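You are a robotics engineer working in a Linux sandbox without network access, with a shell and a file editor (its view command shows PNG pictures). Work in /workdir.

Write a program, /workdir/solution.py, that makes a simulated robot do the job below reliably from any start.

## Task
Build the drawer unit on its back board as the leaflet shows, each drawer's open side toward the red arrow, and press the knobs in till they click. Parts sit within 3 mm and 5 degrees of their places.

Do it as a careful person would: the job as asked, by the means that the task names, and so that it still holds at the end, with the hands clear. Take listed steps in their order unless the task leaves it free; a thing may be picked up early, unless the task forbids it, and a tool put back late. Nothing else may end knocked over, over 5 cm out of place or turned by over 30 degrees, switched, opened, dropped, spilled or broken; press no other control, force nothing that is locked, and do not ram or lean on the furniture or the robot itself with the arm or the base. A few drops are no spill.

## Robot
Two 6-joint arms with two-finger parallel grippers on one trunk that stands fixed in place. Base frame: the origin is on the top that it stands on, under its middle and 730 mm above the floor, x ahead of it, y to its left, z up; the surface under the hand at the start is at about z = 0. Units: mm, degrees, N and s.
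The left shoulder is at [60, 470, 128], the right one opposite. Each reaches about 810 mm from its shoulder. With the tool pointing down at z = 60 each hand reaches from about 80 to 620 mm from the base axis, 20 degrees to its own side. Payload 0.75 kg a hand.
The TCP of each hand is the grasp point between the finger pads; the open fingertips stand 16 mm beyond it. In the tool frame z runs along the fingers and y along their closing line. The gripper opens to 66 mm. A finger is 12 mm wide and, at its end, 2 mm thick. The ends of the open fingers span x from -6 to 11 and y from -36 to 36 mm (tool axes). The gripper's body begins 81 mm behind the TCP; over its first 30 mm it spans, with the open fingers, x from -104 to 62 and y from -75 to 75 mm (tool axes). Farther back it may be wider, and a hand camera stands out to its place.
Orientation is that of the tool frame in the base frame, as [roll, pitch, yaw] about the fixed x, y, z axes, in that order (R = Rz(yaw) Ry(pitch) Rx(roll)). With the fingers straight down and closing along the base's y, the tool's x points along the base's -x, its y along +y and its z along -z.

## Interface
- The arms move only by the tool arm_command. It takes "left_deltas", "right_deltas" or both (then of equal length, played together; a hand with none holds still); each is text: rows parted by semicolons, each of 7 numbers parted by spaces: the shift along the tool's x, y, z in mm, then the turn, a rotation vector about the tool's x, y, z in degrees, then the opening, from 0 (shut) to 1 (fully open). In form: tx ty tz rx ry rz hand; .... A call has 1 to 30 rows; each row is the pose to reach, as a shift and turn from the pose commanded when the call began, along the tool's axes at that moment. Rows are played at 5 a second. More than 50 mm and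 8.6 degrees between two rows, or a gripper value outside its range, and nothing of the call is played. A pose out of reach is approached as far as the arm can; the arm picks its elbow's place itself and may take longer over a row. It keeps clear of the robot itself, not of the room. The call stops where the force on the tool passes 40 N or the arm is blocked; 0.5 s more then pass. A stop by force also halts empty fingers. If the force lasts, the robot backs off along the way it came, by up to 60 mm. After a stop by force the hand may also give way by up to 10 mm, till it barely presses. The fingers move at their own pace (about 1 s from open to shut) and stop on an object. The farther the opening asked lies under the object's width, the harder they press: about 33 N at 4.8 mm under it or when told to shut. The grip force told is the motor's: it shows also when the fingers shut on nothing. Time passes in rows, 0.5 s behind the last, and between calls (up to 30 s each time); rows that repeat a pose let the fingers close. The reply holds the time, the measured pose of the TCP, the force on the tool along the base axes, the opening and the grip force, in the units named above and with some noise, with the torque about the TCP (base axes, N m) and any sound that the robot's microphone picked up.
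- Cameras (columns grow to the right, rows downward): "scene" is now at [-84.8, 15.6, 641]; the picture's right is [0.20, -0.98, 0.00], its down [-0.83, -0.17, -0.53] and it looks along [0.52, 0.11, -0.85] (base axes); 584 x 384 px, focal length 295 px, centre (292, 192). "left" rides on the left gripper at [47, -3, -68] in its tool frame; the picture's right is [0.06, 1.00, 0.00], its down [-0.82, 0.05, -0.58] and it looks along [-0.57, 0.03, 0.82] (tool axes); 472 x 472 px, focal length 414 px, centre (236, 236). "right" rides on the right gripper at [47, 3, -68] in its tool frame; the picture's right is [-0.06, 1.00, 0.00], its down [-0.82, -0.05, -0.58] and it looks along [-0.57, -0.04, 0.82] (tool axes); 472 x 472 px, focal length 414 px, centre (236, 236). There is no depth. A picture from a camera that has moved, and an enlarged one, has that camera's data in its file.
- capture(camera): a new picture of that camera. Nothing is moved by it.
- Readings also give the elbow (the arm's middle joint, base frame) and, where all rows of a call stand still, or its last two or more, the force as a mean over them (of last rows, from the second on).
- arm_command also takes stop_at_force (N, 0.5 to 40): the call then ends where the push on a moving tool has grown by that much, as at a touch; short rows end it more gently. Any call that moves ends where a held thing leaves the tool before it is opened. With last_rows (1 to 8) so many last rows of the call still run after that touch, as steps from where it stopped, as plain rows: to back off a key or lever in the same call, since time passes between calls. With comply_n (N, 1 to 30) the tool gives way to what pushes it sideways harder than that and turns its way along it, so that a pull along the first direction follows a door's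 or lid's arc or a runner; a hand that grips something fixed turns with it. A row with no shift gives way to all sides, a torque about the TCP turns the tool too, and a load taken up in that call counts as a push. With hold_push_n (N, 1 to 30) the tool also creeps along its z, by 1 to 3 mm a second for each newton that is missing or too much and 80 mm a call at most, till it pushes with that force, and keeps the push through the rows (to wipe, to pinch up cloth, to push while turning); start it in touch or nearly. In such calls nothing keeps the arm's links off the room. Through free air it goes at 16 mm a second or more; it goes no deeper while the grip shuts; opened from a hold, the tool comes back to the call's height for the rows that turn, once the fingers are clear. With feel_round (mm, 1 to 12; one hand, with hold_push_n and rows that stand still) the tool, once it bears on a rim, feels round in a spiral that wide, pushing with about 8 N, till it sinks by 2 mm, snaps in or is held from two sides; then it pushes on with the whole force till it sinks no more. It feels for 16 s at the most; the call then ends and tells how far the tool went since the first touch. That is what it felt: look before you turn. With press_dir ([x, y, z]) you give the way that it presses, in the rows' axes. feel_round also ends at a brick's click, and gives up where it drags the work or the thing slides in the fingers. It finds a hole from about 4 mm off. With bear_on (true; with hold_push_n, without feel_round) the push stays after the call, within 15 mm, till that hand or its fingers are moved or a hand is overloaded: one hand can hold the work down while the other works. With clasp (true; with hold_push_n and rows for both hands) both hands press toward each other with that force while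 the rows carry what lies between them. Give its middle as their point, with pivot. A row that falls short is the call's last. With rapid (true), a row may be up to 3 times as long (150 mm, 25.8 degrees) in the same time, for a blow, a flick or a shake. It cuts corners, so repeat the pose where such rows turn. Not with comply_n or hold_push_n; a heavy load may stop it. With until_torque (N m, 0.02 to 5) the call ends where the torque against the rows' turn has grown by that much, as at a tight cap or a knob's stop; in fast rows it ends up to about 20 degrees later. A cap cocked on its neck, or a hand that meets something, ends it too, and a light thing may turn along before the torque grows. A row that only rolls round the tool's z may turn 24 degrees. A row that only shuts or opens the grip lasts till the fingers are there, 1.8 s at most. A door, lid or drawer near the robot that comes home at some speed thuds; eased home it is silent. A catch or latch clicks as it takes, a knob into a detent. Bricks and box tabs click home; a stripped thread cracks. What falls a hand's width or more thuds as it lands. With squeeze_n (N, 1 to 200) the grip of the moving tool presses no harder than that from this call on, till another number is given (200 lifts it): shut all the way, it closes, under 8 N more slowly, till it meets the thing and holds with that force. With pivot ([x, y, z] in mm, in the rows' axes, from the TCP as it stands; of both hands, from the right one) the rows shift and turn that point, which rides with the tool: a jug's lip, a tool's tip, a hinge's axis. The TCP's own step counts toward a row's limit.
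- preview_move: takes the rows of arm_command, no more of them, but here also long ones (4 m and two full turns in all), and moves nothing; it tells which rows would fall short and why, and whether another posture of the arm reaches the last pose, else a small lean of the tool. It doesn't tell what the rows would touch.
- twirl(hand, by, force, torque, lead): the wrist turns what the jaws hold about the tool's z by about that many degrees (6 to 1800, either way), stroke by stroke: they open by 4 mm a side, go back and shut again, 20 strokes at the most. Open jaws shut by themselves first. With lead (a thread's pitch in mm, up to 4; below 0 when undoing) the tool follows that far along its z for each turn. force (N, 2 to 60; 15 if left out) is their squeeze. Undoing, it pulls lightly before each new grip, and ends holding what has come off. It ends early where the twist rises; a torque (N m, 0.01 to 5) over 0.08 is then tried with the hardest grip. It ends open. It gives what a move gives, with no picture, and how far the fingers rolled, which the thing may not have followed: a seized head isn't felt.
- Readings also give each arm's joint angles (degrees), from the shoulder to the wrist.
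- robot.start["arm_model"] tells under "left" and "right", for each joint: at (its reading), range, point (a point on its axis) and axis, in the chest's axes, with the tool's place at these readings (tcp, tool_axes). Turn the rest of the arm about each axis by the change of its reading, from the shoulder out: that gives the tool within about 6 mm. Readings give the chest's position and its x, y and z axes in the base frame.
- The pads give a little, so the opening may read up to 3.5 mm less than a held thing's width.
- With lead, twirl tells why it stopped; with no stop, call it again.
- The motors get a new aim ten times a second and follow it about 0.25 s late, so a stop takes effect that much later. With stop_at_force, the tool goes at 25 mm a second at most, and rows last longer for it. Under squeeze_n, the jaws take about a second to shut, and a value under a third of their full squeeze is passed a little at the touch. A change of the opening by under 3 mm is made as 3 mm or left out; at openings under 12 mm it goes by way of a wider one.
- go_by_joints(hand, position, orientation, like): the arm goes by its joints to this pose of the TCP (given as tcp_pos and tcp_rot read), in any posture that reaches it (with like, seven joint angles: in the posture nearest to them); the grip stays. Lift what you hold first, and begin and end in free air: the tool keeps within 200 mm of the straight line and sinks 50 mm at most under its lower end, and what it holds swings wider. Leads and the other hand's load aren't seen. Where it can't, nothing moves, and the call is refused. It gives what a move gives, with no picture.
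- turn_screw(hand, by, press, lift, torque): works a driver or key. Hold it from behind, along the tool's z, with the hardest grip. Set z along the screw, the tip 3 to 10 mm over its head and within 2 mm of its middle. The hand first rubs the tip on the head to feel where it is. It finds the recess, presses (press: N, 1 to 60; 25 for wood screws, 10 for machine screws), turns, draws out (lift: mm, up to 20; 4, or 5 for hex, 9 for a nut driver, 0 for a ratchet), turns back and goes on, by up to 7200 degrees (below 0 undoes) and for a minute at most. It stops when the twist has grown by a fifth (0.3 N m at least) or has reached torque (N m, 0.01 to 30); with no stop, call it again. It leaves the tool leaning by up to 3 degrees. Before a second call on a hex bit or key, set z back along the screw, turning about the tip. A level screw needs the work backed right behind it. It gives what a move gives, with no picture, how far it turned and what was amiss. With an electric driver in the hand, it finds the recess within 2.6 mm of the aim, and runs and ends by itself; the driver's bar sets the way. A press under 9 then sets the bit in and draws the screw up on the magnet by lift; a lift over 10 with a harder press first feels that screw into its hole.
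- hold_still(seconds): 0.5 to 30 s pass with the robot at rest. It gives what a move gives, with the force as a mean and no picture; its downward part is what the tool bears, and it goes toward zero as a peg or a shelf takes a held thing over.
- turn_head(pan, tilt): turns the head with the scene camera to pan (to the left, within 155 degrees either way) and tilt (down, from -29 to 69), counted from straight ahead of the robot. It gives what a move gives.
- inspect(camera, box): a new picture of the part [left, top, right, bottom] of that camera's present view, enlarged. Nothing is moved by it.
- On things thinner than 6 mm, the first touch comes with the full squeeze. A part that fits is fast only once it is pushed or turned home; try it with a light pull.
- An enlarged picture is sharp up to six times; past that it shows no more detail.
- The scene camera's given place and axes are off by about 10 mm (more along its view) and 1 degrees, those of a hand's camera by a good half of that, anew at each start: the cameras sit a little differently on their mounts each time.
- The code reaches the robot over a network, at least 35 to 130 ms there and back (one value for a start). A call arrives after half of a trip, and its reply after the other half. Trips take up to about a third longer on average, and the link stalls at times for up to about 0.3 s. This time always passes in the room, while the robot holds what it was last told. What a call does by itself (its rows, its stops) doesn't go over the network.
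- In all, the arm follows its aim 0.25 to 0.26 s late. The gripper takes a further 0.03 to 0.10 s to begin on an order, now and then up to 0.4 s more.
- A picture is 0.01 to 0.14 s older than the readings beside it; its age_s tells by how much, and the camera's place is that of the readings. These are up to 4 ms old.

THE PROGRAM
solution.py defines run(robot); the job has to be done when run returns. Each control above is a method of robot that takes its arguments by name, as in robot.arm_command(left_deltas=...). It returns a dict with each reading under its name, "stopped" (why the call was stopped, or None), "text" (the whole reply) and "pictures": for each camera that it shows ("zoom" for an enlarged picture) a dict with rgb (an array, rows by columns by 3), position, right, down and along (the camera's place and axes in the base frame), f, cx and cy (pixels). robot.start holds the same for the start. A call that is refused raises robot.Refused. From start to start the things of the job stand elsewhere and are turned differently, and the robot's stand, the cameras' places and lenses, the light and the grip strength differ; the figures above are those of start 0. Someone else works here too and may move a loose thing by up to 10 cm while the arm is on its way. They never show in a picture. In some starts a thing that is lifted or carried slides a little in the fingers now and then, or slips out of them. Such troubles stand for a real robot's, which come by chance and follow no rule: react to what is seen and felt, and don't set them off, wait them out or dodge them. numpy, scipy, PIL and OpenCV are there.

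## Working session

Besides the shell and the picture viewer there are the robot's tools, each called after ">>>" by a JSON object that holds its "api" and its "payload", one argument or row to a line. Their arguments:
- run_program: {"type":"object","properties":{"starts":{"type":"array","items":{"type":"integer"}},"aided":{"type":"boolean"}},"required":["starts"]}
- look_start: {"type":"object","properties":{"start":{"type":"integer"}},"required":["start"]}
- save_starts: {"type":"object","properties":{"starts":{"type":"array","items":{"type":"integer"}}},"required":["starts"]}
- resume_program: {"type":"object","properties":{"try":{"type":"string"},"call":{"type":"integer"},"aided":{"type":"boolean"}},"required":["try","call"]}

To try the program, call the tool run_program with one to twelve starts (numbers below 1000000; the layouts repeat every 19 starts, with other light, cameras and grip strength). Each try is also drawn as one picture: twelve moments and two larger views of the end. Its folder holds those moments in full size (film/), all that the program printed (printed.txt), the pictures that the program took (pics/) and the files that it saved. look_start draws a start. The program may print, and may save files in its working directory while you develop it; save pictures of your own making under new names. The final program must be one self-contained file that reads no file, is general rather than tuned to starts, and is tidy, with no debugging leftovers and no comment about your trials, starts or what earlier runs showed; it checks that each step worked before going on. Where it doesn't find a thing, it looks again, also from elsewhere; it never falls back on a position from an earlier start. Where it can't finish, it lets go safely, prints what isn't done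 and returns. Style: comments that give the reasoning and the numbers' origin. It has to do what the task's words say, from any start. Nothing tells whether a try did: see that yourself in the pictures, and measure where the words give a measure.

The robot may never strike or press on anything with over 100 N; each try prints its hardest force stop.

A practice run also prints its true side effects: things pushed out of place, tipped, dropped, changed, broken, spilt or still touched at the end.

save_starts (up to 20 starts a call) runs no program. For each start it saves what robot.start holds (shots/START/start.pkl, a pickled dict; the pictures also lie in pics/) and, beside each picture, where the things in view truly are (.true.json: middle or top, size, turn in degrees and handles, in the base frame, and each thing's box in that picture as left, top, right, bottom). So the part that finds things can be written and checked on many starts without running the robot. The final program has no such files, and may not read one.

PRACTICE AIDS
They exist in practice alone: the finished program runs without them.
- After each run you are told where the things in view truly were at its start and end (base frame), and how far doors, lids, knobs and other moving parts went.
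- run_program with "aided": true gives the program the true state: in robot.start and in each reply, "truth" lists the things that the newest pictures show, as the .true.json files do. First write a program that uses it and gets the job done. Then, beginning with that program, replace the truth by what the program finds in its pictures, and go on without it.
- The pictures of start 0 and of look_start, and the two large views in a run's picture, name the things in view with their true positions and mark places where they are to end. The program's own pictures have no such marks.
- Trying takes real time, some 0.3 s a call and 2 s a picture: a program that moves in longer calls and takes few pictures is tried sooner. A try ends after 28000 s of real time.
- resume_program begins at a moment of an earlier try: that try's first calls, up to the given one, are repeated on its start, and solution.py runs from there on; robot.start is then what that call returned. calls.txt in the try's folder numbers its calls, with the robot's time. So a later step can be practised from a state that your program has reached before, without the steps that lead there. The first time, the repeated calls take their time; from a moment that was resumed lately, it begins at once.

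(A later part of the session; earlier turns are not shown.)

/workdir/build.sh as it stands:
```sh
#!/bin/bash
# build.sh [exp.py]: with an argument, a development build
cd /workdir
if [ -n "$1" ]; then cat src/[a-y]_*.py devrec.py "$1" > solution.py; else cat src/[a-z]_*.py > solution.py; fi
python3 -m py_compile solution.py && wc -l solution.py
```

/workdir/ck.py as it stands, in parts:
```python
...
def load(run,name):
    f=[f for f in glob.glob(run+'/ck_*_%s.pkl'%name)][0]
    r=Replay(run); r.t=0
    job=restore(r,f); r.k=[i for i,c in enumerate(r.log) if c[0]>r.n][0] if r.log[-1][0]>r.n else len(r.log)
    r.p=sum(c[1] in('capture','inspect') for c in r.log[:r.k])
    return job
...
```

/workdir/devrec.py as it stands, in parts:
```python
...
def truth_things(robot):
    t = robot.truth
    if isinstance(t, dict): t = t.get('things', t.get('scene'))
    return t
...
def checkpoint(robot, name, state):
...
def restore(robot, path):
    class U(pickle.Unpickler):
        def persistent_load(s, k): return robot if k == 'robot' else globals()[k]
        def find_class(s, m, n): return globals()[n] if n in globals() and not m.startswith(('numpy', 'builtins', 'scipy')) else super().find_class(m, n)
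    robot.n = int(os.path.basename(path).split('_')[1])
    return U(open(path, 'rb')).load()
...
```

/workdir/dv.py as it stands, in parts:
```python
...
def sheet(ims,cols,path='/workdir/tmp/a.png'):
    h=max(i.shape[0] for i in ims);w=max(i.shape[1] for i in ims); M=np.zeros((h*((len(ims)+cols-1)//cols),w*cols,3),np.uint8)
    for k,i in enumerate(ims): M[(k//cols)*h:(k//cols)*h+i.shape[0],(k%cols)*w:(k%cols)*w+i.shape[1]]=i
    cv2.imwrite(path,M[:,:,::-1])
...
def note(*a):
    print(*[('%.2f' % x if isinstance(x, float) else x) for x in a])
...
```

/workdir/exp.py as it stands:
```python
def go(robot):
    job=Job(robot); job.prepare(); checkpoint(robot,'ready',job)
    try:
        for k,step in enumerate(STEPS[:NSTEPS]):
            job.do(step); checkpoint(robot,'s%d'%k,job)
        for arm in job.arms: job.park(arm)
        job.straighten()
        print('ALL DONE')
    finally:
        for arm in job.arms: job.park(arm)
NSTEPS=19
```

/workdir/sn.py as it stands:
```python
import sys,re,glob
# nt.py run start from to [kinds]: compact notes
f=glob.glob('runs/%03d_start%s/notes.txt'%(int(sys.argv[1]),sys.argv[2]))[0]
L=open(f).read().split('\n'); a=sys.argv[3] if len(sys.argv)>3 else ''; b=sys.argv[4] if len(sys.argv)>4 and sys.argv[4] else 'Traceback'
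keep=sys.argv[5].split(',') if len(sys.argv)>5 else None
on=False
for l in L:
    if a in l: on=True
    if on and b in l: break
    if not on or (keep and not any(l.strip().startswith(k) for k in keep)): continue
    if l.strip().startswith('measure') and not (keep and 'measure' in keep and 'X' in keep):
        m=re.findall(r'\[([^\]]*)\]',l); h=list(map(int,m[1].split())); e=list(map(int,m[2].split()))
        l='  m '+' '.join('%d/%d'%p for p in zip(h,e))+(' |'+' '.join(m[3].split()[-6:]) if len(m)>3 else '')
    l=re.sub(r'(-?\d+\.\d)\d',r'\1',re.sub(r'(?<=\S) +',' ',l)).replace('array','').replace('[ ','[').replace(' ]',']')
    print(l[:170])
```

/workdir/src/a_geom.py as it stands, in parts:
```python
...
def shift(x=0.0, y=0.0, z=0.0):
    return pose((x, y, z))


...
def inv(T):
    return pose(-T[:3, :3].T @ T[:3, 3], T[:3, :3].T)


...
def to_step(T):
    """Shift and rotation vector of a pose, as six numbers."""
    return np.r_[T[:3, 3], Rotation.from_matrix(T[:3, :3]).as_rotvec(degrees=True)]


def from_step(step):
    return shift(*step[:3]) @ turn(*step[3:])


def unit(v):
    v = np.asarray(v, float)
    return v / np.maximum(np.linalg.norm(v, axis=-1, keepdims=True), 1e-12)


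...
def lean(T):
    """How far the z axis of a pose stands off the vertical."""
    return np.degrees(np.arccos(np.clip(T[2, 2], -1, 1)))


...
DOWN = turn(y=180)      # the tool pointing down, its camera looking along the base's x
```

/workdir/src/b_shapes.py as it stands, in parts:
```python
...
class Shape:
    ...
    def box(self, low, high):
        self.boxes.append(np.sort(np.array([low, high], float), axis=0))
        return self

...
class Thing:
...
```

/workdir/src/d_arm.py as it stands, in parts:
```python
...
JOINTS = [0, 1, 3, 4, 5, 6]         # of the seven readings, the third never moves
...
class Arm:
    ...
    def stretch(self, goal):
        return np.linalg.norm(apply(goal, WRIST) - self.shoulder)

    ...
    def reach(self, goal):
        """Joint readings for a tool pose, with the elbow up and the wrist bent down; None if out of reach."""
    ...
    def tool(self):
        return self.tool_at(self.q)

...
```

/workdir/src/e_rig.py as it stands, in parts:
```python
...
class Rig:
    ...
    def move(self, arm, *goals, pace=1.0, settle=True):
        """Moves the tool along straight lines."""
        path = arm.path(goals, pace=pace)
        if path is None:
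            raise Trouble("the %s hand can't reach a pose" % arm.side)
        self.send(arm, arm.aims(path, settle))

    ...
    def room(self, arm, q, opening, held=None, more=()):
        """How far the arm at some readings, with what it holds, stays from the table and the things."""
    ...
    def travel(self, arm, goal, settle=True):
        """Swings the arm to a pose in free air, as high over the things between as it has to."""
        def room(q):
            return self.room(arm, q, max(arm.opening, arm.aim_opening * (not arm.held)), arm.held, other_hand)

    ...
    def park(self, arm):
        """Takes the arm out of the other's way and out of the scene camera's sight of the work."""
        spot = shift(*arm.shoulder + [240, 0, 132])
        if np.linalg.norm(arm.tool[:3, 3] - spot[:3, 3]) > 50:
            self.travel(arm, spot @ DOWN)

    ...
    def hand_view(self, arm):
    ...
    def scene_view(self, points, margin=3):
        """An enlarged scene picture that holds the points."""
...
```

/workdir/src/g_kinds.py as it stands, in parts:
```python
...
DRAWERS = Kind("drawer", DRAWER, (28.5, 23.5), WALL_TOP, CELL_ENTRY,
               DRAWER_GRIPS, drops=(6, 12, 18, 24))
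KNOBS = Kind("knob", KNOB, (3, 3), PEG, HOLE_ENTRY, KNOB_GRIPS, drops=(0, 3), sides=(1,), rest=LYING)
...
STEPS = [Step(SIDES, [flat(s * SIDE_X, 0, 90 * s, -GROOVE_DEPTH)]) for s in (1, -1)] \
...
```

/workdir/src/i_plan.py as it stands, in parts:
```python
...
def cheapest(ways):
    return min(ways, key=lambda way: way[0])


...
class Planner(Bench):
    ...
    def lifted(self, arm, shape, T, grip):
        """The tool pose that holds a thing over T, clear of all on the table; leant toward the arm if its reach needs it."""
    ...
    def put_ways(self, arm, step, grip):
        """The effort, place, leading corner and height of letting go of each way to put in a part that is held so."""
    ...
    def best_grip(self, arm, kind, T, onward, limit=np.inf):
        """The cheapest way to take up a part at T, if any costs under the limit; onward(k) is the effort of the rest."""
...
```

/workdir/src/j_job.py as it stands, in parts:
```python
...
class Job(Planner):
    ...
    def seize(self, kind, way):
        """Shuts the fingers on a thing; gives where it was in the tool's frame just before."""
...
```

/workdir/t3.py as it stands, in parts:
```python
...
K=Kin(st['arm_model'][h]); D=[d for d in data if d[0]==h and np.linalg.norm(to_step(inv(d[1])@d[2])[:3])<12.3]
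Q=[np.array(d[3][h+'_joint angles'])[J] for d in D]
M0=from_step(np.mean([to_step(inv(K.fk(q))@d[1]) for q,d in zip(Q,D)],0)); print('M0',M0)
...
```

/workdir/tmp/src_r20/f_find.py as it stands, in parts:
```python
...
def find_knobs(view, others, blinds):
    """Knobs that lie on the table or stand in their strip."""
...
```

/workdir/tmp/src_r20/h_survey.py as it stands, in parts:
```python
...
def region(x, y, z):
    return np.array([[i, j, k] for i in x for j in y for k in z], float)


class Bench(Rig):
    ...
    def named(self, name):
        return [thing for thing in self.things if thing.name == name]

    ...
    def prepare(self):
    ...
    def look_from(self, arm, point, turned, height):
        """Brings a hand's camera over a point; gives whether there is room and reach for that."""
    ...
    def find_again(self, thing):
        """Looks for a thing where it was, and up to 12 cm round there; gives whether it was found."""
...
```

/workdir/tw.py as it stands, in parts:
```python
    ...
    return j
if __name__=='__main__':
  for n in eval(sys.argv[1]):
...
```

View /workdir/tmp/a.png

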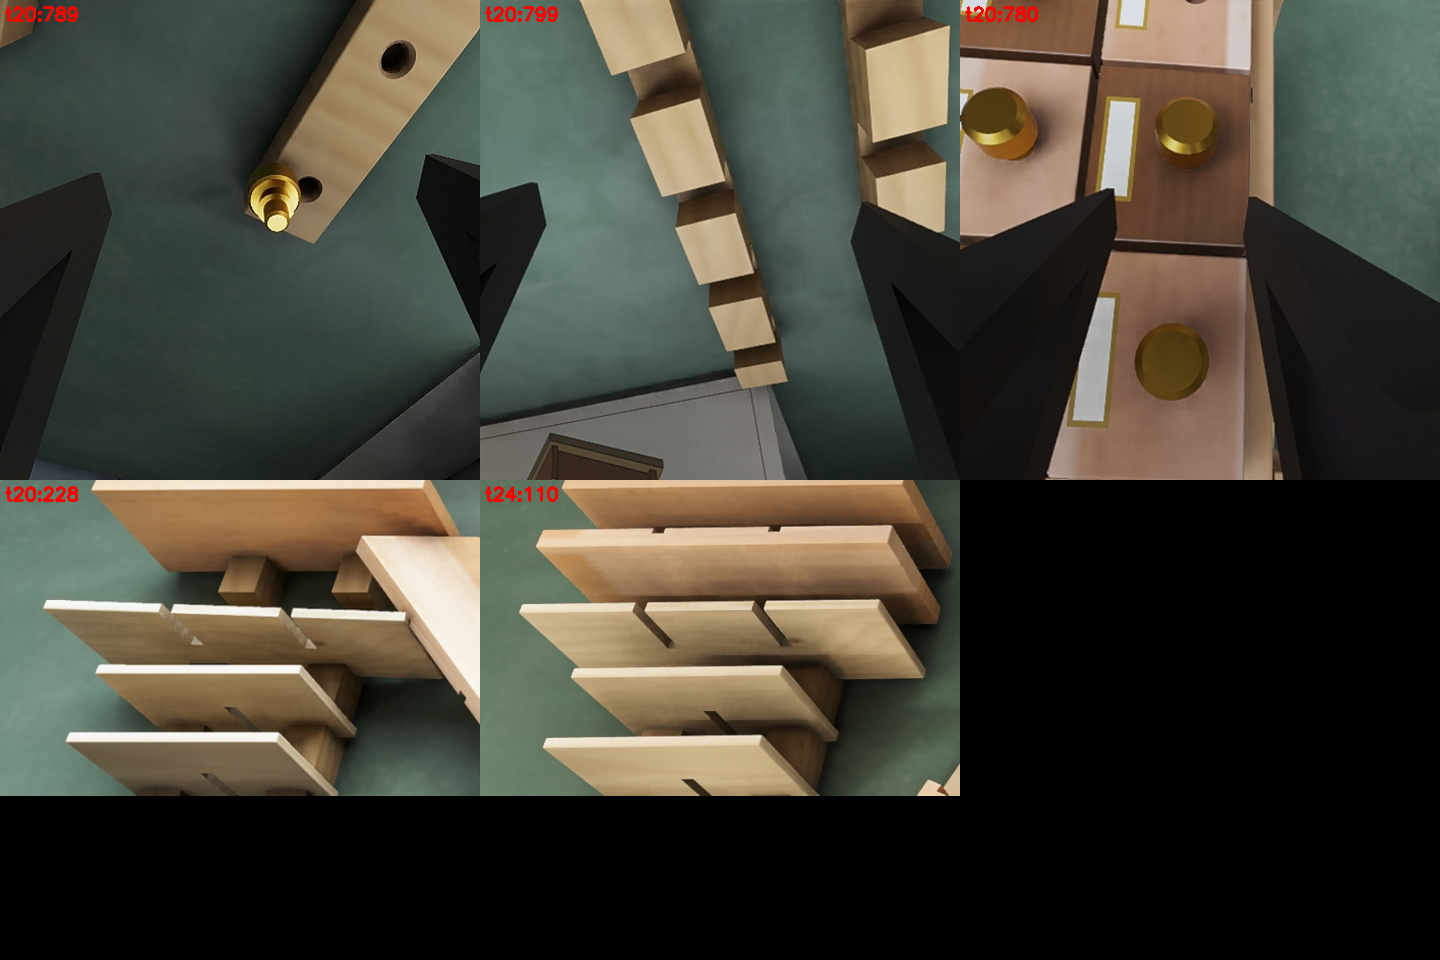

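```bash
cd /workdir; cat > t.py <<'E'
from ck import *
import dv
for run,ck,side,lean_,held in (('runs/021_start33','s15','right',0,[0.3,0,0.8,0,0.1,0.2]),('runs/021_start26','s15','left',15,[3.7,0,1.2,0,0.3,-0.2])):
    job=load(run,ck); arm=getattr(job,side); step=STEPS[16]
    print(run,arm.limits.tolist())
    for g in KNOBS.grips:
      if g.width==18 and g.opening==30:
        ways=[w for w in job.put_ways(arm,step,g) if w[0]<np.inf]
        g2=g._replace(T=inv(from_step(held)@inv(g.T)))
        w2=[w for w in job.put_ways(arm,step,g2) if w[0]<np.inf]
        s=''
        if ways:
            T=job.unit.T@ways[0][1]@shift(z=ways[0][3])@g.T; q=arm.reach(T); s=(q.round(),round(arm.stretch(T)),round(job.room(arm,q,26),1))
        print(round(180-lean(g.T)),g.cost,[round(w[0]) for w in ways],[round(w[0]) for w in w2],s)
Q=[]
for f in glob.glob('runs/0[12]*/calls.pkl'):
    for n,name,k,r in pickle.load(open(f,'rb')):
        for s in('left','right'):
            if s+'_deltas' in k and s+'_joint angles' in r: Q.append(np.array(r[s+'_joint angles'])[JOINTS])
Q=np.array(Q); print(np.percentile(Q,[0,0.5,2,50,98,99.5,100],axis=0))
E
python3 t.py
```

```text
runs/021_start33 [[-171.0, 76.2], [-100.0, 66.0], [6.0, 174.0], [-171.0, 171.0], [-101.0, 122.0], [-171.0, 171.0]]
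45 0.0 [2, 2, 28] [2, 2, 27] (array([ 66.,  16., 100.,  43.,  28., 120.]), 435, np.float64(6.0))
90 0.0 [] [] 
90 0.0 [8] [7] (array([  62.,   26.,  118.,  141.,   59., -158.]), 362, np.float64(3.5))
40 2.0 [2, 2, 29] [2, 2, 28] (array([ 67.,  17.,  96.,  32.,  33., 131.]), 450, np.float64(6.3))
50 2.0 [2, 2, 31] [2, 2, 31] (array([ 66.,  15., 104.,  58.,  25., 105.]), 420, np.float64(5.9))
30 6.0 [2, 2, 32] [2, 2, 32] (array([ 69.,  20.,  86.,  18.,  46., 145.]), 483, np.float64(7.0))
75 6.0 [5, 14] [6, 13] (array([ 63.,  20., 116., 128.,  40.,  35.]), 369, np.float64(4.2))
75 6.0 [2, 2] [1, 1] (array([  63.,   19.,  116.,  127.,   39., -143.]), 372, np.float64(7.2))
105 6.0 [] [] 
105 6.0 [] [] 
15 12.0 [6, 21] [6, 21] (array([ 72.,  29.,  69.,   6.,  67., 155.]), 533, np.float64(5.5))
runs/021_start26 [[-171.0, 76.2], [-100.0, 66.0], [6.0, 174.0], [-171.0, 171.0], [-101.0, 122.0], [-171.0, 171.0]]
45 0.0 [2, 2, 2, 2, 2, 2, 2, 7] [5, 5, 5, 5, 5, 7, 12] (array([ 37.,  25.,  87.,  25., 106.,  35.]), 479, np.float64(6.0))
90 0.0 [] [] 
90 0.0 [17] [2] (array([  15.,   13.,  147.,  102.,   84., -159.]), 230, np.float64(1.2))
40 2.0 [2, 2, 2, 2, 2, 2, 2, 2, 3] [3, 3, 3, 3, 3, 3, 3, 3, 4] (array([ 63.,  24.,  85., -19., 105., -28.]), 484, np.float64(6.3))
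50 2.0 [2, 2, 2, 2, 8] [9, 9, 9, 9] (array([ 36.,  27.,  85.,  27., 109.,  34.]), 485, np.float64(5.9))
30 6.0 [2, 2, 2, 2, 2, 2, 2, 2, 2, 2, 2] [2, 2, 2, 2, 2, 2, 2, 2, 2, 2, 2, 2] (array([ 61.,  18.,  90., -15.,  97., -29.]), 468, np.float64(7.0))
75 6.0 [7, 9, 18] [] (array([ 37., -11., 162., 148.,  48.,  16.]), 155, np.float64(3.7))
75 6.0 [2, 2] [0, 0] (array([  17.,   15.,  123.,   69.,   88., -139.]), 340, np.float64(5.2))
105 6.0 [] [] 
105 6.0 [] [] 
15 12.0 [0, 0, 0, 0, 0, 0, 0, 0, 0, 0, 0] [0, 0, 0, 0, 0, 0, 0, 0, 0, 0, 0] (array([ 57.,   9.,  99.,  -8.,  83., -32.]), 437, np.float64(5.5))
[[  -3.7   -41.6    36.8   -72.1   -24.7  -156.4 ]
 [  -2.7   -33.75   49.47  -43.3    29.14 -146.68]
 [  -1.2   -27.61   55.1   -24.6    37.5  -138.  ]
 [  53.3     6.1    98.4     0.2    74.     -0.15]
 [  74.21   39.41  139.1    44.51  102.51  155.21]
 [  75.33   45.3   150.8    62.73  109.38  157.83]
 [  76.8    51.2   156.    118.5   120.6   159.7 ]]
```

```bash
cd /workdir; rm -rf tmp/src_r21; cp -r src tmp/src_r21; cat > exp_drop.py <<'E'
def go(robot):
    job=Job(robot); job.prepare(); rng=np.random.default_rng(); out=[]
    def drop(kind,way,h):
        arm,thing,grip=way.arm,way.thing,way.grip
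        job.seize(kind,way); arm.held=Thing(thing.name,thing.shape,inv(grip.T)); job.things.remove(thing)
        t0=arm.tool; job.move(arm,shift(z=22)@arm.tool,pace=0.3,settle=False)
        top=job.lifted(arm,thing.shape,way.T,grip.T)
        if h is None:
            job.move(arm,top,pace=0.8); job.travel(arm,shift(330,700,120)@DOWN); job.grip(arm,40); arm.held=None; return
        part=from_step(to_step(inv(arm.tool)@top)*h); job.move(arm,arm.tool@part,pace=0.8,settle=False)
        at=arm.load.T; 
        try: job.grip(arm,grip.width+3,rows=4)
        except Trouble as e: note(e)
        arm.held=None; job.park(arm)
        p=at[:3,3]; v=job.scene_view(region((p[0]-130,p[0]+130),(p[1]-150,p[1]+150),(0,90)))
        n=robot.n
        truth=[t for t in truth_things(robot) if kind.name.split()[0] in t['name']]
        hv=None
        if any(job.look_from(arm,p*[1,1,0]+[0,0,30],0,hh) for hh in (230,180)): hv=job.hand_view(arm); job.park(arm)
        checkpoint(robot,'d%d'%len(out),(job,kind,way.T,at,v,hv,truth)); out.append(1)
        note('DROP',kind.name,round(p[2]-way.T[2,3]),way.T[:3,3],n)
        print('DROP',kind.name,round(p[2]-way.T[2,3]))
    def way_for(kind,things):
        return cheapest([job.best_grip(arm,kind,t.T,lambda k:0)._replace(thing=t) for t in things for arm in job.arms])
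    try:
      skip=rng.integers(0,5)
      for k,step in enumerate(STEPS[:7]):
        kind=step.kind; way=way_for(kind,job.named(kind.name)); thing=way.thing
        if k>=skip:
            drop(kind,way,rng.uniform(0.05,1))
            job.things.append(thing); T0=thing.T
            if not job.find_again(thing) or np.linalg.norm((thing.T-T0)[:3,3])>25: job.things.remove(thing); break
            way=way_for(kind,[thing])
        drop(kind,way,None)
    except Trouble as e: note('TROUBLE',e); [setattr(a,'held',None) for a in job.arms]
    for kind,count in ((DRAWERS,3),(KNOBS,3)):
        for _ in range(count):
          try:
            if kind is KNOBS and not job.named('knob'): job.find_knobs()
            things=job.named(kind.name); t=things[rng.integers(len(things))]
            gs=kind.grips; kind.grips=[g._replace(cost=g.cost+rng.uniform(0,25)) for g in gs]; way=way_for(kind,[t]); kind.grips=gs
            if way.arm: drop(kind,way,rng.uniform(0.05,1))
          except Trouble as e: note('TROUBLE',e); [setattr(a,'held',None) for a in job.arms]
E
./build.sh exp_drop.py
```

```text
2091 solution.py
```

>>> {"api": "run_program", "payload": {
  "starts": [26,33,37,2,5,15,0,14],
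  "aided": true
}}

```text
start 26: the program ran to its end; ended at 416 s after 217 calls; force stops 0; side effects: none; picture: runs/022_start26/film.png
truly, at the start (base frame, mm): grooved back board middle [318.0, 129.0, 9.0], turned -93.0 degrees; short divider middle [207.0, 385.0, 46.0], turned -90.0 degrees; short divider middle [248.0, 385.0, 46.0], turned -90.0 degrees; long divider middle [289.0, 385.0, 46.0], turned -90.0 degrees; cross board middle [330.0, 385.0, 50.0], turned -90.0 degrees; cross board middle [371.0, 385.0, 50.0], turned -90.0 degrees; side board middle [412.0, 385.0, 50.0], turned -90.0 degrees; side board middle [453.0, 385.0, 50.0], turned -90.0 degrees; pale drawer middle [168.0, 64.0, 44.0], turned -94.0 degrees; dark drawer middle [176.0, -92.0, 44.0], turned -109.0 degrees; pale drawer middle [335.0, -156.0, 44.0], turned 59.0 degrees; dark drawer middle [269.0, -58.0, 44.0], turned -113.0 degrees; pale drawer middle [375.0, -54.0, 44.0], turned -105.0 degrees; dark drawer middle [469.0, -148.0, 44.0], turned -92.0 degrees; brass knob middle [210.0, -215.0, 23.0], turned 90.0 degrees; brass knob middle [215.0, -290.0, 9.0], turned -114.0 degrees
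truly, at the end (base frame, mm): grooved back board middle [318.0, 129.0, 9.0], turned -93.0 degrees; short divider middle [328.0, 652.0, 39.0], turned 0.0 degrees; short divider middle [306.0, 387.0, 29.0], turned -90.0 degrees; long divider middle [325.0, 724.0, 52.0], turned 0.0 degrees; cross board middle [325.0, 650.0, 21.0], turned 0.0 degrees; cross board middle [331.0, 590.0, 16.0], turned 0.0 degrees; pale drawer middle [168.0, 64.0, 44.0], turned -94.0 degrees; dark drawer middle [176.0, -92.0, 44.0], turned -109.0 degrees; pale drawer middle [334.0, -156.0, 44.0], turned 58.0 degrees; dark drawer middle [282.0, -50.0, 44.0], turned -110.0 degrees; pale drawer middle [375.0, -54.0, 44.0], turned -105.0 degrees; dark drawer middle [480.0, -183.0, 50.0], turned -126.0 degrees; brass knob middle [210.0, -215.0, 23.0], turned 90.0 degrees; brass knob middle [215.0, -291.0, 9.0], turned 157.0 degrees; brass knob middle [257.0, -261.0, 9.0], turned 73.0 degrees; brass knob middle [345.0, -302.0, 9.0], turned 128.0 degrees
DROP cross board 85
DROP long divider 89
DROP short divider 64
DROP short divider 80
DROP drawer 53
DROP drawer 63
DROP drawer 97
DROP knob 82
real 586 sim 416 calls 217

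start 33: the program ran to its end; ended at 397 s after 208 calls; force stops 0; side effects: none; picture: runs/022_start33/film.png
truly, at the start (base frame, mm): grooved back board middle [186.0, 56.0, 9.0], turned 3.0 degrees; short divider middle [207.0, 335.0, 46.0], turned -90.0 degrees; short divider middle [248.0, 335.0, 46.0], turned -90.0 degrees; long divider middle [289.0, 335.0, 46.0], turned -90.0 degrees; cross board middle [330.0, 335.0, 50.0], turned -90.0 degrees; cross board middle [371.0, 335.0, 50.0], turned -90.0 degrees; side board middle [412.0, 335.0, 50.0], turned -90.0 degrees; side board middle [453.0, 335.0, 50.0], turned -90.0 degrees; pale drawer middle [215.0, -117.0, 44.0], turned -87.0 degrees; dark drawer middle [211.0, -207.0, 44.0], turned -84.0 degrees; pale drawer middle [307.0, -183.0, 44.0], turned -91.0 degrees; dark drawer middle [293.0, -100.0, 44.0], turned -73.0 degrees; pale drawer middle [383.0, -39.0, 44.0], turned -117.0 degrees; dark drawer middle [375.0, -175.0, 44.0], turned -89.0 degrees; brass knob middle [174.0, -281.0, 9.0], turned -132.0 degrees; brass knob middle [168.0, -322.0, 9.0], turned -7.0 degrees
truly, at the end (base frame, mm): grooved back board middle [186.0, 56.0, 9.0], turned 3.0 degrees; short divider middle [320.0, 675.0, 57.0], turned 3.0 degrees; short divider middle [293.0, 334.0, 29.0], turned -90.0 degrees; long divider middle [329.0, 678.0, 51.0], turned 0.0 degrees; cross board middle [319.0, 654.0, 30.0], turned 180.0 degrees; cross board middle [321.0, 660.0, 42.0], turned 0.0 degrees; side board middle [317.0, 655.0, 6.0], turned 0.0 degrees; side board middle [320.0, 653.0, 18.0], turned 0.0 degrees; pale drawer middle [215.0, -117.0, 44.0], turned -87.0 degrees; dark drawer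 middle [155.0, -213.0, 25.0], turned -84.0 degrees; pale drawer middle [455.0, -339.0, 44.0], turned 90.0 degrees; dark drawer middle [293.0, -100.0, 44.0], turned -73.0 degrees; pale drawer middle [383.0, -39.0, 44.0], turned -117.0 degrees; dark drawer middle [370.0, -151.0, 44.0], turned -100.0 degrees; brass knob middle [172.0, -279.0, 9.0], turned 139.0 degrees; brass knob middle [168.0, -322.0, 9.0], turned -7.0 degrees
DROP cross board 25
DROP long divider 88
DROP short divider 43
DROP short divider 59
DROP drawer 112
DROP drawer 62
DROP drawer 73
DROP knob 52
real 564 sim 397 calls 208

start 37: the program ran to its end; ended at 263 s after 137 calls; force stops 0; side effects: none; picture: runs/022_start37/film.png
truly, at the start (base frame, mm): grooved back board middle [190.0, 159.0, 9.0], turned -168.0 degrees; short divider middle [207.0, 385.0, 46.0], turned -90.0 degrees; short divider middle [248.0, 385.0, 46.0], turned -90.0 degrees; long divider middle [289.0, 385.0, 46.0], turned -90.0 degrees; cross board middle [330.0, 385.0, 50.0], turned -90.0 degrees; cross board middle [371.0, 385.0, 50.0], turned -90.0 degrees; side board middle [412.0, 385.0, 50.0], turned -90.0 degrees; side board middle [453.0, 385.0, 50.0], turned -90.0 degrees; pale drawer middle [204.0, -25.0, 44.0], turned -94.0 degrees; dark drawer middle [203.0, -130.0, 44.0], turned -83.0 degrees; pale drawer middle [325.0, -151.0, 44.0], turned -65.0 degrees; dark drawer middle [372.0, 39.0, 44.0], turned -90.0 degrees; pale drawer middle [342.0, -56.0, 44.0], turned -78.0 degrees; dark drawer middle [450.0, -97.0, 44.0], turned -100.0 degrees; brass knob middle [173.0, -246.0, 9.0], turned -96.0 degrees; brass knob middle [250.0, -300.0, 9.0], turned 39.0 degrees
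truly, at the end (base frame, mm): grooved back board middle [190.0, 159.0, 9.0], turned -168.0 degrees; short divider middle [207.0, 385.0, 46.0], turned -90.0 degrees; short divider middle [248.0, 385.0, 46.0], turned -90.0 degrees; long divider middle [289.0, 385.0, 46.0], turned -90.0 degrees; cross board middle [330.0, 385.0, 50.0], turned -90.0 degrees; cross board middle [371.0, 385.0, 50.0], turned -90.0 degrees; side board middle [469.0, 380.0, 32.0], turned -102.0 degrees; side board middle [310.0, 700.0, 42.0], turned 1.0 degrees; pale drawer middle [204.0, -25.0, 44.0], turned -94.0 degrees; dark drawer middle [203.0, -130.0, 44.0], turned -83.0 degrees; pale drawer middle [325.0, -151.0, 44.0], turned -65.0 degrees; dark drawer middle [367.0, 39.0, 44.0], turned -90.0 degrees; pale drawer middle [345.0, -55.0, 44.0], turned -78.0 degrees; dark drawer middle [519.0, -113.0, 25.0], turned -95.0 degrees; brass knob middle [173.0, -246.0, 9.0], turned -96.0 degrees; brass knob middle [314.0, -272.0, 8.0], turned 149.0 degrees
DROP side board 70
DROP drawer 40
DROP drawer 65
DROP drawer 84
DROP knob 46
DROP knob 100
DROP knob 45
real 410 sim 263 calls 137

start 2: the program ran to its end; ended at 272 s after 144 calls; force stops 0; side effects: none; picture: runs/022_start2/film.png
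truly, at the start (base frame, mm): grooved back board middle [252.0, 99.0, 9.0], turned -87.0 degrees; short divider middle [207.0, 335.0, 46.0], turned -90.0 degrees; short divider middle [248.0, 335.0, 46.0], turned -90.0 degrees; long divider middle [289.0, 335.0, 46.0], turned -90.0 degrees; cross board middle [330.0, 335.0, 50.0], turned -90.0 degrees; cross board middle [371.0, 335.0, 50.0], turned -90.0 degrees; side board middle [412.0, 335.0, 50.0], turned -90.0 degrees; side board middle [453.0, 335.0, 50.0], turned -90.0 degrees; pale drawer middle [121.0, -76.0, 44.0], turned 32.0 degrees; dark drawer middle [212.0, -161.0, 44.0], turned -76.0 degrees; pale drawer middle [335.0, -203.0, 44.0], turned -83.0 degrees; dark drawer middle [318.0, -110.0, 44.0], turned -90.0 degrees; pale drawer middle [420.0, 6.0, 44.0], turned -89.0 degrees; dark drawer middle [420.0, -93.0, 44.0], turned -115.0 degrees; brass knob middle [210.0, -265.0, 23.0], turned 90.0 degrees; brass knob middle [207.0, -336.0, 9.0], turned -4.0 degrees
truly, at the end (base frame, mm): grooved back board middle [252.0, 99.0, 9.0], turned -87.0 degrees; short divider middle [207.0, 335.0, 46.0], turned -90.0 degrees; short divider middle [248.0, 335.0, 46.0], turned -90.0 degrees; long divider middle [289.0, 335.0, 46.0], turned -90.0 degrees; cross board middle [330.0, 335.0, 50.0], turned -90.0 degrees; cross board middle [371.0, 335.0, 50.0], turned -90.0 degrees; side board middle [499.0, 417.0, 6.0], turned -18.0 degrees; side board middle [356.0, 633.0, 6.0], turned 15.0 degrees; pale drawer middle [121.0, -76.0, 44.0], turned 32.0 degrees; dark drawer middle [212.0, -161.0, 44.0], turned -76.0 degrees; pale drawer middle [336.0, -183.0, 30.0], turned -86.0 degrees; dark drawer middle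 [319.0, -106.0, 44.0], turned -88.0 degrees; pale drawer middle [462.0, 8.0, 45.0], turned -93.0 degrees; dark drawer middle [420.0, -93.0, 44.0], turned -115.0 degrees; brass knob middle [159.0, -194.0, 8.0], turned 64.0 degrees; brass knob middle [207.0, -336.0, 9.0], turned -4.0 degrees
DROP side board 103
DROP drawer 60
DROP drawer 106
DROP drawer 31
DROP knob 73
DROP knob 95
real 418 sim 272 calls 144

start 5: the program ran to its end; ended at 242 s after 123 calls; force stops 0; side effects: none; picture: runs/022_start5/film.png
truly, at the start (base frame, mm): grooved back board middle [207.0, 114.0, 9.0], turned -1.0 degrees; short divider middle [207.0, 385.0, 46.0], turned -90.0 degrees; short divider middle [248.0, 385.0, 46.0], turned -90.0 degrees; long divider middle [289.0, 385.0, 46.0], turned -90.0 degrees; cross board middle [330.0, 385.0, 50.0], turned -90.0 degrees; cross board middle [371.0, 385.0, 50.0], turned -90.0 degrees; side board middle [412.0, 385.0, 50.0], turned -90.0 degrees; side board middle [453.0, 385.0, 50.0], turned -90.0 degrees; pale drawer middle [229.0, -49.0, 44.0], turned -85.0 degrees; dark drawer middle [125.0, -79.0, 44.0], turned -62.0 degrees; pale drawer middle [291.0, -165.0, 44.0], turned -106.0 degrees; dark drawer middle [380.0, 28.0, 44.0], turned -75.0 degrees; pale drawer middle [480.0, -43.0, 44.0], turned -119.0 degrees; dark drawer middle [361.0, -62.0, 44.0], turned 4.0 degrees; brass knob middle [210.0, -215.0, 23.0], turned 90.0 degrees; brass knob middle [273.0, -297.0, 9.0], turned 46.0 degrees
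truly, at the end (base frame, mm): grooved back board middle [207.0, 114.0, 9.0], turned -1.0 degrees; short divider middle [207.0, 385.0, 46.0], turned -90.0 degrees; short divider middle [248.0, 385.0, 46.0], turned -90.0 degrees; long divider middle [289.0, 385.0, 46.0], turned -90.0 degrees; cross board middle [330.0, 385.0, 50.0], turned -90.0 degrees; cross board middle [371.0, 385.0, 50.0], turned -90.0 degrees; side board middle [412.0, 385.0, 50.0], turned -90.0 degrees; side board middle [484.0, 383.0, 43.0], turned -90.0 degrees; pale drawer middle [229.0, -49.0, 44.0], turned -85.0 degrees; dark drawer middle [125.0, -79.0, 44.0], turned -62.0 degrees; pale drawer middle [291.0, -165.0, 44.0], turned -106.0 degrees; dark drawer middle [443.0, -90.0, 25.0], turned -172.0 degrees; pale drawer middle [490.0, -31.0, 44.0], turned -77.0 degrees; dark drawer middle [358.0, -60.0, 44.0], turned 4.0 degrees; brass knob middle [210.0, -215.0, 23.0], turned 90.0 degrees; brass knob middle [284.0, -287.0, 8.0], turned 13.0 degrees
DROP drawer 29
DROP drawer 93
DROP drawer 110
DROP knob 95
DROP knob 91
DROP knob 28
real 372 sim 241 calls 123

start 15: the program ran to its end; ended at 341 s after 182 calls; force stops 0; side effects: none; picture: runs/022_start15/film.png
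truly, at the start (base frame, mm): grooved back board middle [274.0, 12.0, 9.0], turned -94.0 degrees; short divider middle [207.0, 285.0, 46.0], turned -90.0 degrees; short divider middle [248.0, 285.0, 46.0], turned -90.0 degrees; long divider middle [289.0, 285.0, 46.0], turned -90.0 degrees; cross board middle [330.0, 285.0, 50.0], turned -90.0 degrees; cross board middle [371.0, 285.0, 50.0], turned -90.0 degrees; side board middle [412.0, 285.0, 50.0], turned -90.0 degrees; side board middle [453.0, 285.0, 50.0], turned -90.0 degrees; pale drawer middle [107.0, -63.0, 44.0], turned -67.0 degrees; dark drawer middle [171.0, -234.0, 44.0], turned -76.0 degrees; pale drawer middle [344.0, -241.0, 44.0], turned -76.0 degrees; dark drawer middle [290.0, -156.0, 44.0], turned -96.0 degrees; pale drawer middle [431.0, -128.0, 44.0], turned -58.0 degrees; dark drawer middle [432.0, -240.0, 44.0], turned 162.0 degrees; brass knob middle [210.0, -315.0, 23.0], turned 90.0 degrees; brass knob middle [222.0, -363.0, 9.0], turned 61.0 degrees
truly, at the end (base frame, mm): grooved back board middle [274.0, 12.0, 9.0], turned -94.0 degrees; short divider middle [207.0, 285.0, 46.0], turned -90.0 degrees; short divider middle [248.0, 285.0, 46.0], turned -90.0 degrees; long divider middle [289.0, 285.0, 46.0], turned -90.0 degrees; cross board middle [303.0, 677.0, 70.0], turned 3.0 degrees; cross board middle [402.0, 286.0, 32.0], turned -89.0 degrees; side board middle [313.0, 670.0, 46.0], turned 0.0 degrees; pale drawer middle [107.0, -63.0, 44.0], turned -67.0 degrees; dark drawer middle [171.0, -234.0, 44.0], turned -76.0 degrees; pale drawer middle [344.0, -241.0, 44.0], turned -76.0 degrees; dark drawer middle [357.0, -166.0, 25.0], turned -94.0 degrees; pale drawer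 middle [432.0, -121.0, 44.0], turned -54.0 degrees; dark drawer middle [427.0, -208.0, 44.0], turned 152.0 degrees; brass knob middle [209.0, -350.0, 13.0], turned -98.0 degrees; brass knob middle [250.0, -377.0, 9.0], turned 153.0 degrees; brass knob middle [291.0, -374.0, 9.0], turned 111.0 degrees
DROP side board 106
DROP cross board 49
DROP cross board 67
DROP drawer 66
DROP drawer 33
DROP drawer 111
DROP knob 102
DROP knob 42
DROP knob 91
real 494 sim 341 calls 182

start 0: the program ran to its end; ended at 214 s after 113 calls; force stops 2, the hardest at 49 N; side effects: cab side1 on the floor; cab drawer3 is still touched; picture: runs/022_start0/film.png
truly, at the start (base frame, mm): grooved back board middle [241.0, 149.0, 9.0], turned -15.0 degrees; short divider middle [207.0, 385.0, 46.0], turned -90.0 degrees; short divider middle [248.0, 385.0, 46.0], turned -90.0 degrees; long divider middle [289.0, 385.0, 46.0], turned -90.0 degrees; cross board middle [330.0, 385.0, 50.0], turned -90.0 degrees; cross board middle [371.0, 385.0, 50.0], turned -90.0 degrees; side board middle [412.0, 385.0, 50.0], turned -90.0 degrees; side board middle [453.0, 385.0, 50.0], turned -90.0 degrees; pale drawer middle [155.0, -26.0, 44.0], turned -102.0 degrees; dark drawer middle [170.0, -136.0, 44.0], turned -119.0 degrees; pale drawer middle [301.0, -169.0, 44.0], turned -86.0 degrees; dark drawer middle [274.0, -24.0, 44.0], turned -114.0 degrees; pale drawer middle [434.0, 46.0, 44.0], turned -83.0 degrees; dark drawer middle [425.0, -52.0, 44.0], turned -55.0 degrees; brass knob middle [210.0, -215.0, 23.0], turned 90.0 degrees; brass knob middle [220.0, -264.0, 9.0], turned 30.0 degrees
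truly, at the end (base frame, mm): grooved back board middle [241.0, 149.0, 9.0], turned -15.0 degrees; short divider middle [207.0, 385.0, 46.0], turned -90.0 degrees; short divider middle [248.0, 385.0, 46.0], turned -90.0 degrees; long divider middle [289.0, 385.0, 46.0], turned -90.0 degrees; cross board middle [330.0, 385.0, 50.0], turned -90.0 degrees; cross board middle [371.0, 385.0, 50.0], turned -90.0 degrees; side board middle [428.0, 360.0, 68.0], turned -48.0 degrees; pale drawer middle [155.0, -26.0, 44.0], turned -102.0 degrees; dark drawer middle [168.0, -136.0, 44.0], turned -119.0 degrees; pale drawer middle [306.0, -158.0, 53.0], turned -94.0 degrees; dark drawer middle [239.0, -87.0, 25.0], turned 29.0 degrees; pale drawer middle [434.0, 45.0, 44.0], turned -84.0 degrees; dark drawer middle [425.0, -52.0, 44.0], turned -55.0 degrees; brass knob middle [210.0, -215.0, 23.0], turned 90.0 degrees; brass knob middle [220.0, -264.0, 9.0], turned 30.0 degrees; brass knob middle [249.0, -306.0, 9.0], turned 14.0 degrees
DROP side board 83
DROP drawer 90
DROP drawer 44
DROP drawer 73
real 343 sim 214 calls 113

start 14: the program ran to its end; ended at 237 s after 128 calls; force stops 0; side effects: none; picture: runs/022_start14/film.png
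truly, at the start (base frame, mm): grooved back board middle [186.0, 55.0, 9.0], turned 3.0 degrees; short divider middle [207.0, 335.0, 46.0], turned -90.0 degrees; short divider middle [248.0, 335.0, 46.0], turned -90.0 degrees; long divider middle [289.0, 335.0, 46.0], turned -90.0 degrees; cross board middle [330.0, 335.0, 50.0], turned -90.0 degrees; cross board middle [371.0, 335.0, 50.0], turned -90.0 degrees; side board middle [412.0, 335.0, 50.0], turned -90.0 degrees; side board middle [453.0, 335.0, 50.0], turned -90.0 degrees; pale drawer middle [215.0, -117.0, 44.0], turned -87.0 degrees; dark drawer middle [211.0, -207.0, 44.0], turned -84.0 degrees; pale drawer middle [307.0, -183.0, 44.0], turned -91.0 degrees; dark drawer middle [293.0, -100.0, 44.0], turned -73.0 degrees; pale drawer middle [383.0, -40.0, 44.0], turned -117.0 degrees; dark drawer middle [375.0, -175.0, 44.0], turned -89.0 degrees; brass knob middle [173.0, -281.0, 9.0], turned -132.0 degrees; brass knob middle [168.0, -322.0, 9.0], turned -7.0 degrees
truly, at the end (base frame, mm): grooved back board middle [186.0, 55.0, 9.0], turned 3.0 degrees; short divider middle [207.0, 335.0, 46.0], turned -90.0 degrees; short divider middle [248.0, 335.0, 46.0], turned -90.0 degrees; long divider middle [289.0, 335.0, 46.0], turned -90.0 degrees; cross board middle [330.0, 335.0, 50.0], turned -90.0 degrees; cross board middle [371.0, 335.0, 50.0], turned -90.0 degrees; side board middle [427.0, 334.0, 61.0], turned -90.0 degrees; side board middle [453.0, 335.0, 50.0], turned -90.0 degrees; pale drawer middle [218.0, -115.0, 44.0], turned -86.0 degrees; dark drawer middle [211.0, -207.0, 44.0], turned -84.0 degrees; pale drawer middle [307.0, -183.0, 44.0], turned -91.0 degrees; dark drawer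 middle [293.0, -100.0, 44.0], turned -73.0 degrees; pale drawer middle [382.0, -39.0, 44.0], turned -117.0 degrees; dark drawer middle [376.0, -175.0, 44.0], turned -90.0 degrees; brass knob middle [176.0, -283.0, 9.0], turned -42.0 degrees; brass knob middle [168.0, -322.0, 9.0], turned -7.0 degrees
DROP side board 84
DROP drawer 65
DROP drawer 74
DROP drawer 59
DROP knob 82
DROP knob 80
real 378 sim 237 calls 128
```

```bash
cd /workdir; grep -h TROUBLE runs/022_*/notes.txt | cut -c1-150 | sort | uniq -c; cat > drops.py <<'E'
from ck import *
def drops(kind):
    out=[]
    for f in sorted(glob.glob('runs/022_*/ck_*_d*.pkl')):
        r=type('R',(),{})(); job,k,T0,at,v,hv,truth=restore(r,f)
        if kind in k.name: out.append((f[14:16].strip('/')+'/'+f.split('_')[-1][:-4],job,k,T0,at,v,hv,truth))
    return out
def thumb(name,v,size=300,box=None):
    im=v.rgb.astype(np.uint8)
    if box is not None: im=im[box[1]:box[3],box[0]:box[2]]
    s=size/max(im.shape[:2]); im=np.ascontiguousarray(cv2.resize(im,None,fx=s,fy=s,interpolation=cv2.INTER_AREA)); cv2.putText(im,name,(3,14),0,0.5,(255,0,0),1); return im
if __name__=='__main__':
    ims=[]
    for name,job,k,T0,at,v,hv,truth in sum([drops(k) for k in sys.argv[1:]],[]):
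        ims.append(thumb('%s %s h%d'%(name,k.name[:5],at[2,3]-T0[2,3]),hv if k is KNOBS and hv else v,int(330)))
    sheet(ims,5)
E
python3 drops.py board divider
```

```text
      3 TROUBLE a knob isn't where it was
      2 TROUBLE the fingers didn't close on the knob
      1 TROUBLE the fingers landed on something
      1 TROUBLE the left arm stopped: stopped in row 5 (left hand): the held thing left the tool; the commanded pose is now the measured one
      1 TROUBLE the right arm stopped: stopped in row 4 (right hand): the force on the tool passed its limit at 49 N (the readings are from after the stop); t
      1 TROUBLE the right arm stopped: stopped in row 5 (right hand): the force on the tool passed its limit at 46 N (the readings are from after the stop); t
```

View /workdir/tmp/a.png

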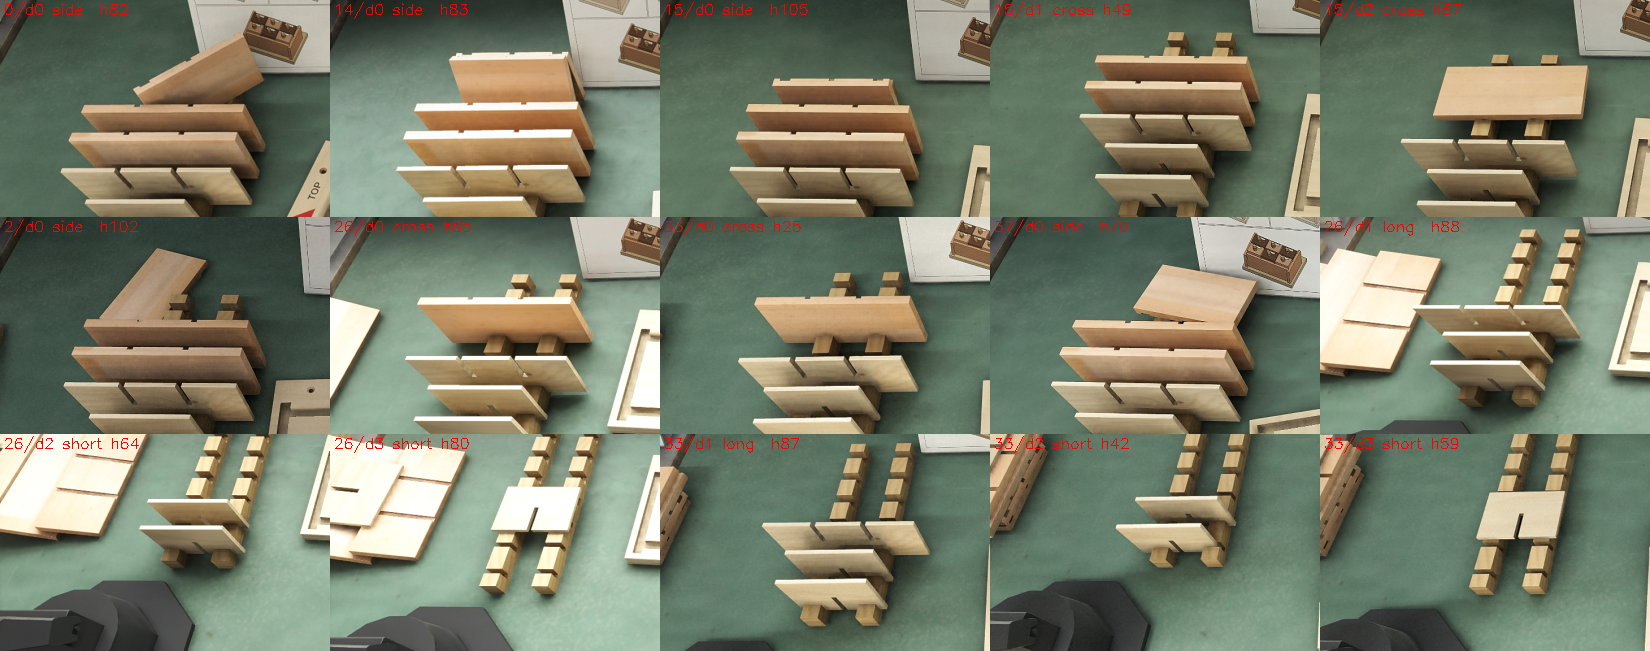

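```bash
cd /workdir; python3 drops.py drawer; cp tmp/a.png tmp/b.png; python3 drops.py knob; python3 - <<'E'
import cv2
for f in 'ab':
    im=cv2.imread('/workdir/tmp/%s.png'%f); cv2.imwrite('/workdir/tmp/%s.png'%f,cv2.resize(im,None,fx=0.85,fy=0.85,interpolation=cv2.INTER_AREA))
E
for s in 26 33 0 14 2; do python3 sn.py 22 $s 'DROP drawer' '' DROP,TROUBLE,knob,at,width,measure | tail -22 | cut -c1-100 | grep -B7 TROUBLE | head -24; echo; done
```

```text
DROP knob 82 [204.6 -302.7 9.] 208
  m 6/70 |0.0 -0.0 -0.0 -0.0 0.5 0.7
  m 5/70 |0.0 -0. -0.0 -0.0 0.5 0.8
  m 13/70 |0.4 -0.0 -0.0 -0. -0.4 -0.7
  m 12/65 |-0.3 0.0 0.0 0. -0.1 0.3
  m 11/71 |0.4 0.0 -0.0 0. -0.7 1.3
  m 4/75 |0.0 -0.0 0. -0. 0.9 -1.7
TROUBLE a knob isn't where it was
  m 6/87 |-0.0 -0.0 -0.0 0. -1.0 -1.7
  m 4/88 |0.0 -0. 0.0 0. 0.9 -0.3
  m 15/94 |0.1 0.0 -0.0 -0.0 0.1 1.
  m 15/94 |0.1 -0.0 -0.0 -0.0 1.3 0.2
  m 10/88 |-0.1 0.0 -0.0 0.0 -1.2 2.4
  m 9/91 |0.0 0.0 -0.0 -0. 0.1 1.6
TROUBLE a knob isn't where it was

  knob [186.8 -302.1 9.] [0.6 0.7 0.] 0.9
  knob [204.4 -334.4 9.] [-0.9 0.1 0.] 0.8
  knob [405.0 -296.0 9.] [0.9 -0.2 0.] 0.8
  m 136/148 |0. 0.2 -0.3 0.2 1. 0.4
  m 136/148 |0. 0.2 -0.3 0.2 1.0 0.4
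  at grip [-0.5 0.2 -1.6 -0.0 -0.0 -0.2]
  width 10.1
TROUBLE the fingers didn't close on the knob

  knob [395.5 -232.7 10.] [0. 0. 1.] 0.8
  knob [345.7 -232.4 10.] [0. 0. 1.] 0.8
  knob [246.4 -320.3 9.] [-0.9 -0.2 0.] 0.8
  knob [216.8 -274.2 9.] [-0.8 -0.5 0.] 0.8
  knob [195.5 -231.4 10.] [0. 0. 1.] 0.9
  m 80/85 |-0. -0.0 -0.0 -0.0 -0.4 -0.1
  m 80/85 |-0.0 -0.0 -0.0 -0.0 -0.4 -0.1
TROUBLE the right arm stopped: stopped in row 4 (right hand): the force on the tool passed its limit
  m 72/78 |-0.0 -0.0 -0.0 -0.0 -1.2 -0.7
  m 73/79 |-0.1 -0.0 -0.0 -0.0 -1.2 -0.7
  at grip [0.8 -7.8 -16.9 2.4 -0.3 0.0]
TROUBLE the fingers landed on something
  m 71/76 |-0.0 0. 0.0 0.0 -0.6 -0.5
  m 71/76 |-0.0 0. 0.0 0.0 -0.6 -0.5
TROUBLE the right arm stopped: stopped in row 5 (right hand): the force on the tool passed its limit

  at grip [0.8 -0.1 -1.3 0. 0.0 0.3]
  width 16.6
DROP knob 82 [350.7 -303. 9.] 109
  m 147/168 |0. 0.1 0.1 -0.6 0.6 1.1
  m 147/168 |0. 0.1 0.1 -0.6 0.6 1.1
  at grip [-0.6 0.6 -0.4 0.0 0.1 -0.2]
  width 10.4
TROUBLE the fingers didn't close on the knob

DROP knob 95 [196.1 -266.0 10.] 138
  m 0/159 |0. 0. 0. 0. 0. 0.
  m 0/159 |0. 0. 0. 0. 0. 0.
  m 0/144 |0. 0. 0. 0. 0. 0.
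  m 0/141 |-0. 0.0 -1.0 1.2 1.1 0.1
  m 0/148 |0. 0. 0. 0. 0. 0.
  m 1/143 |0. 0.0 0.2 1.2 -0.1 0.0
TROUBLE a knob isn't where it was
```

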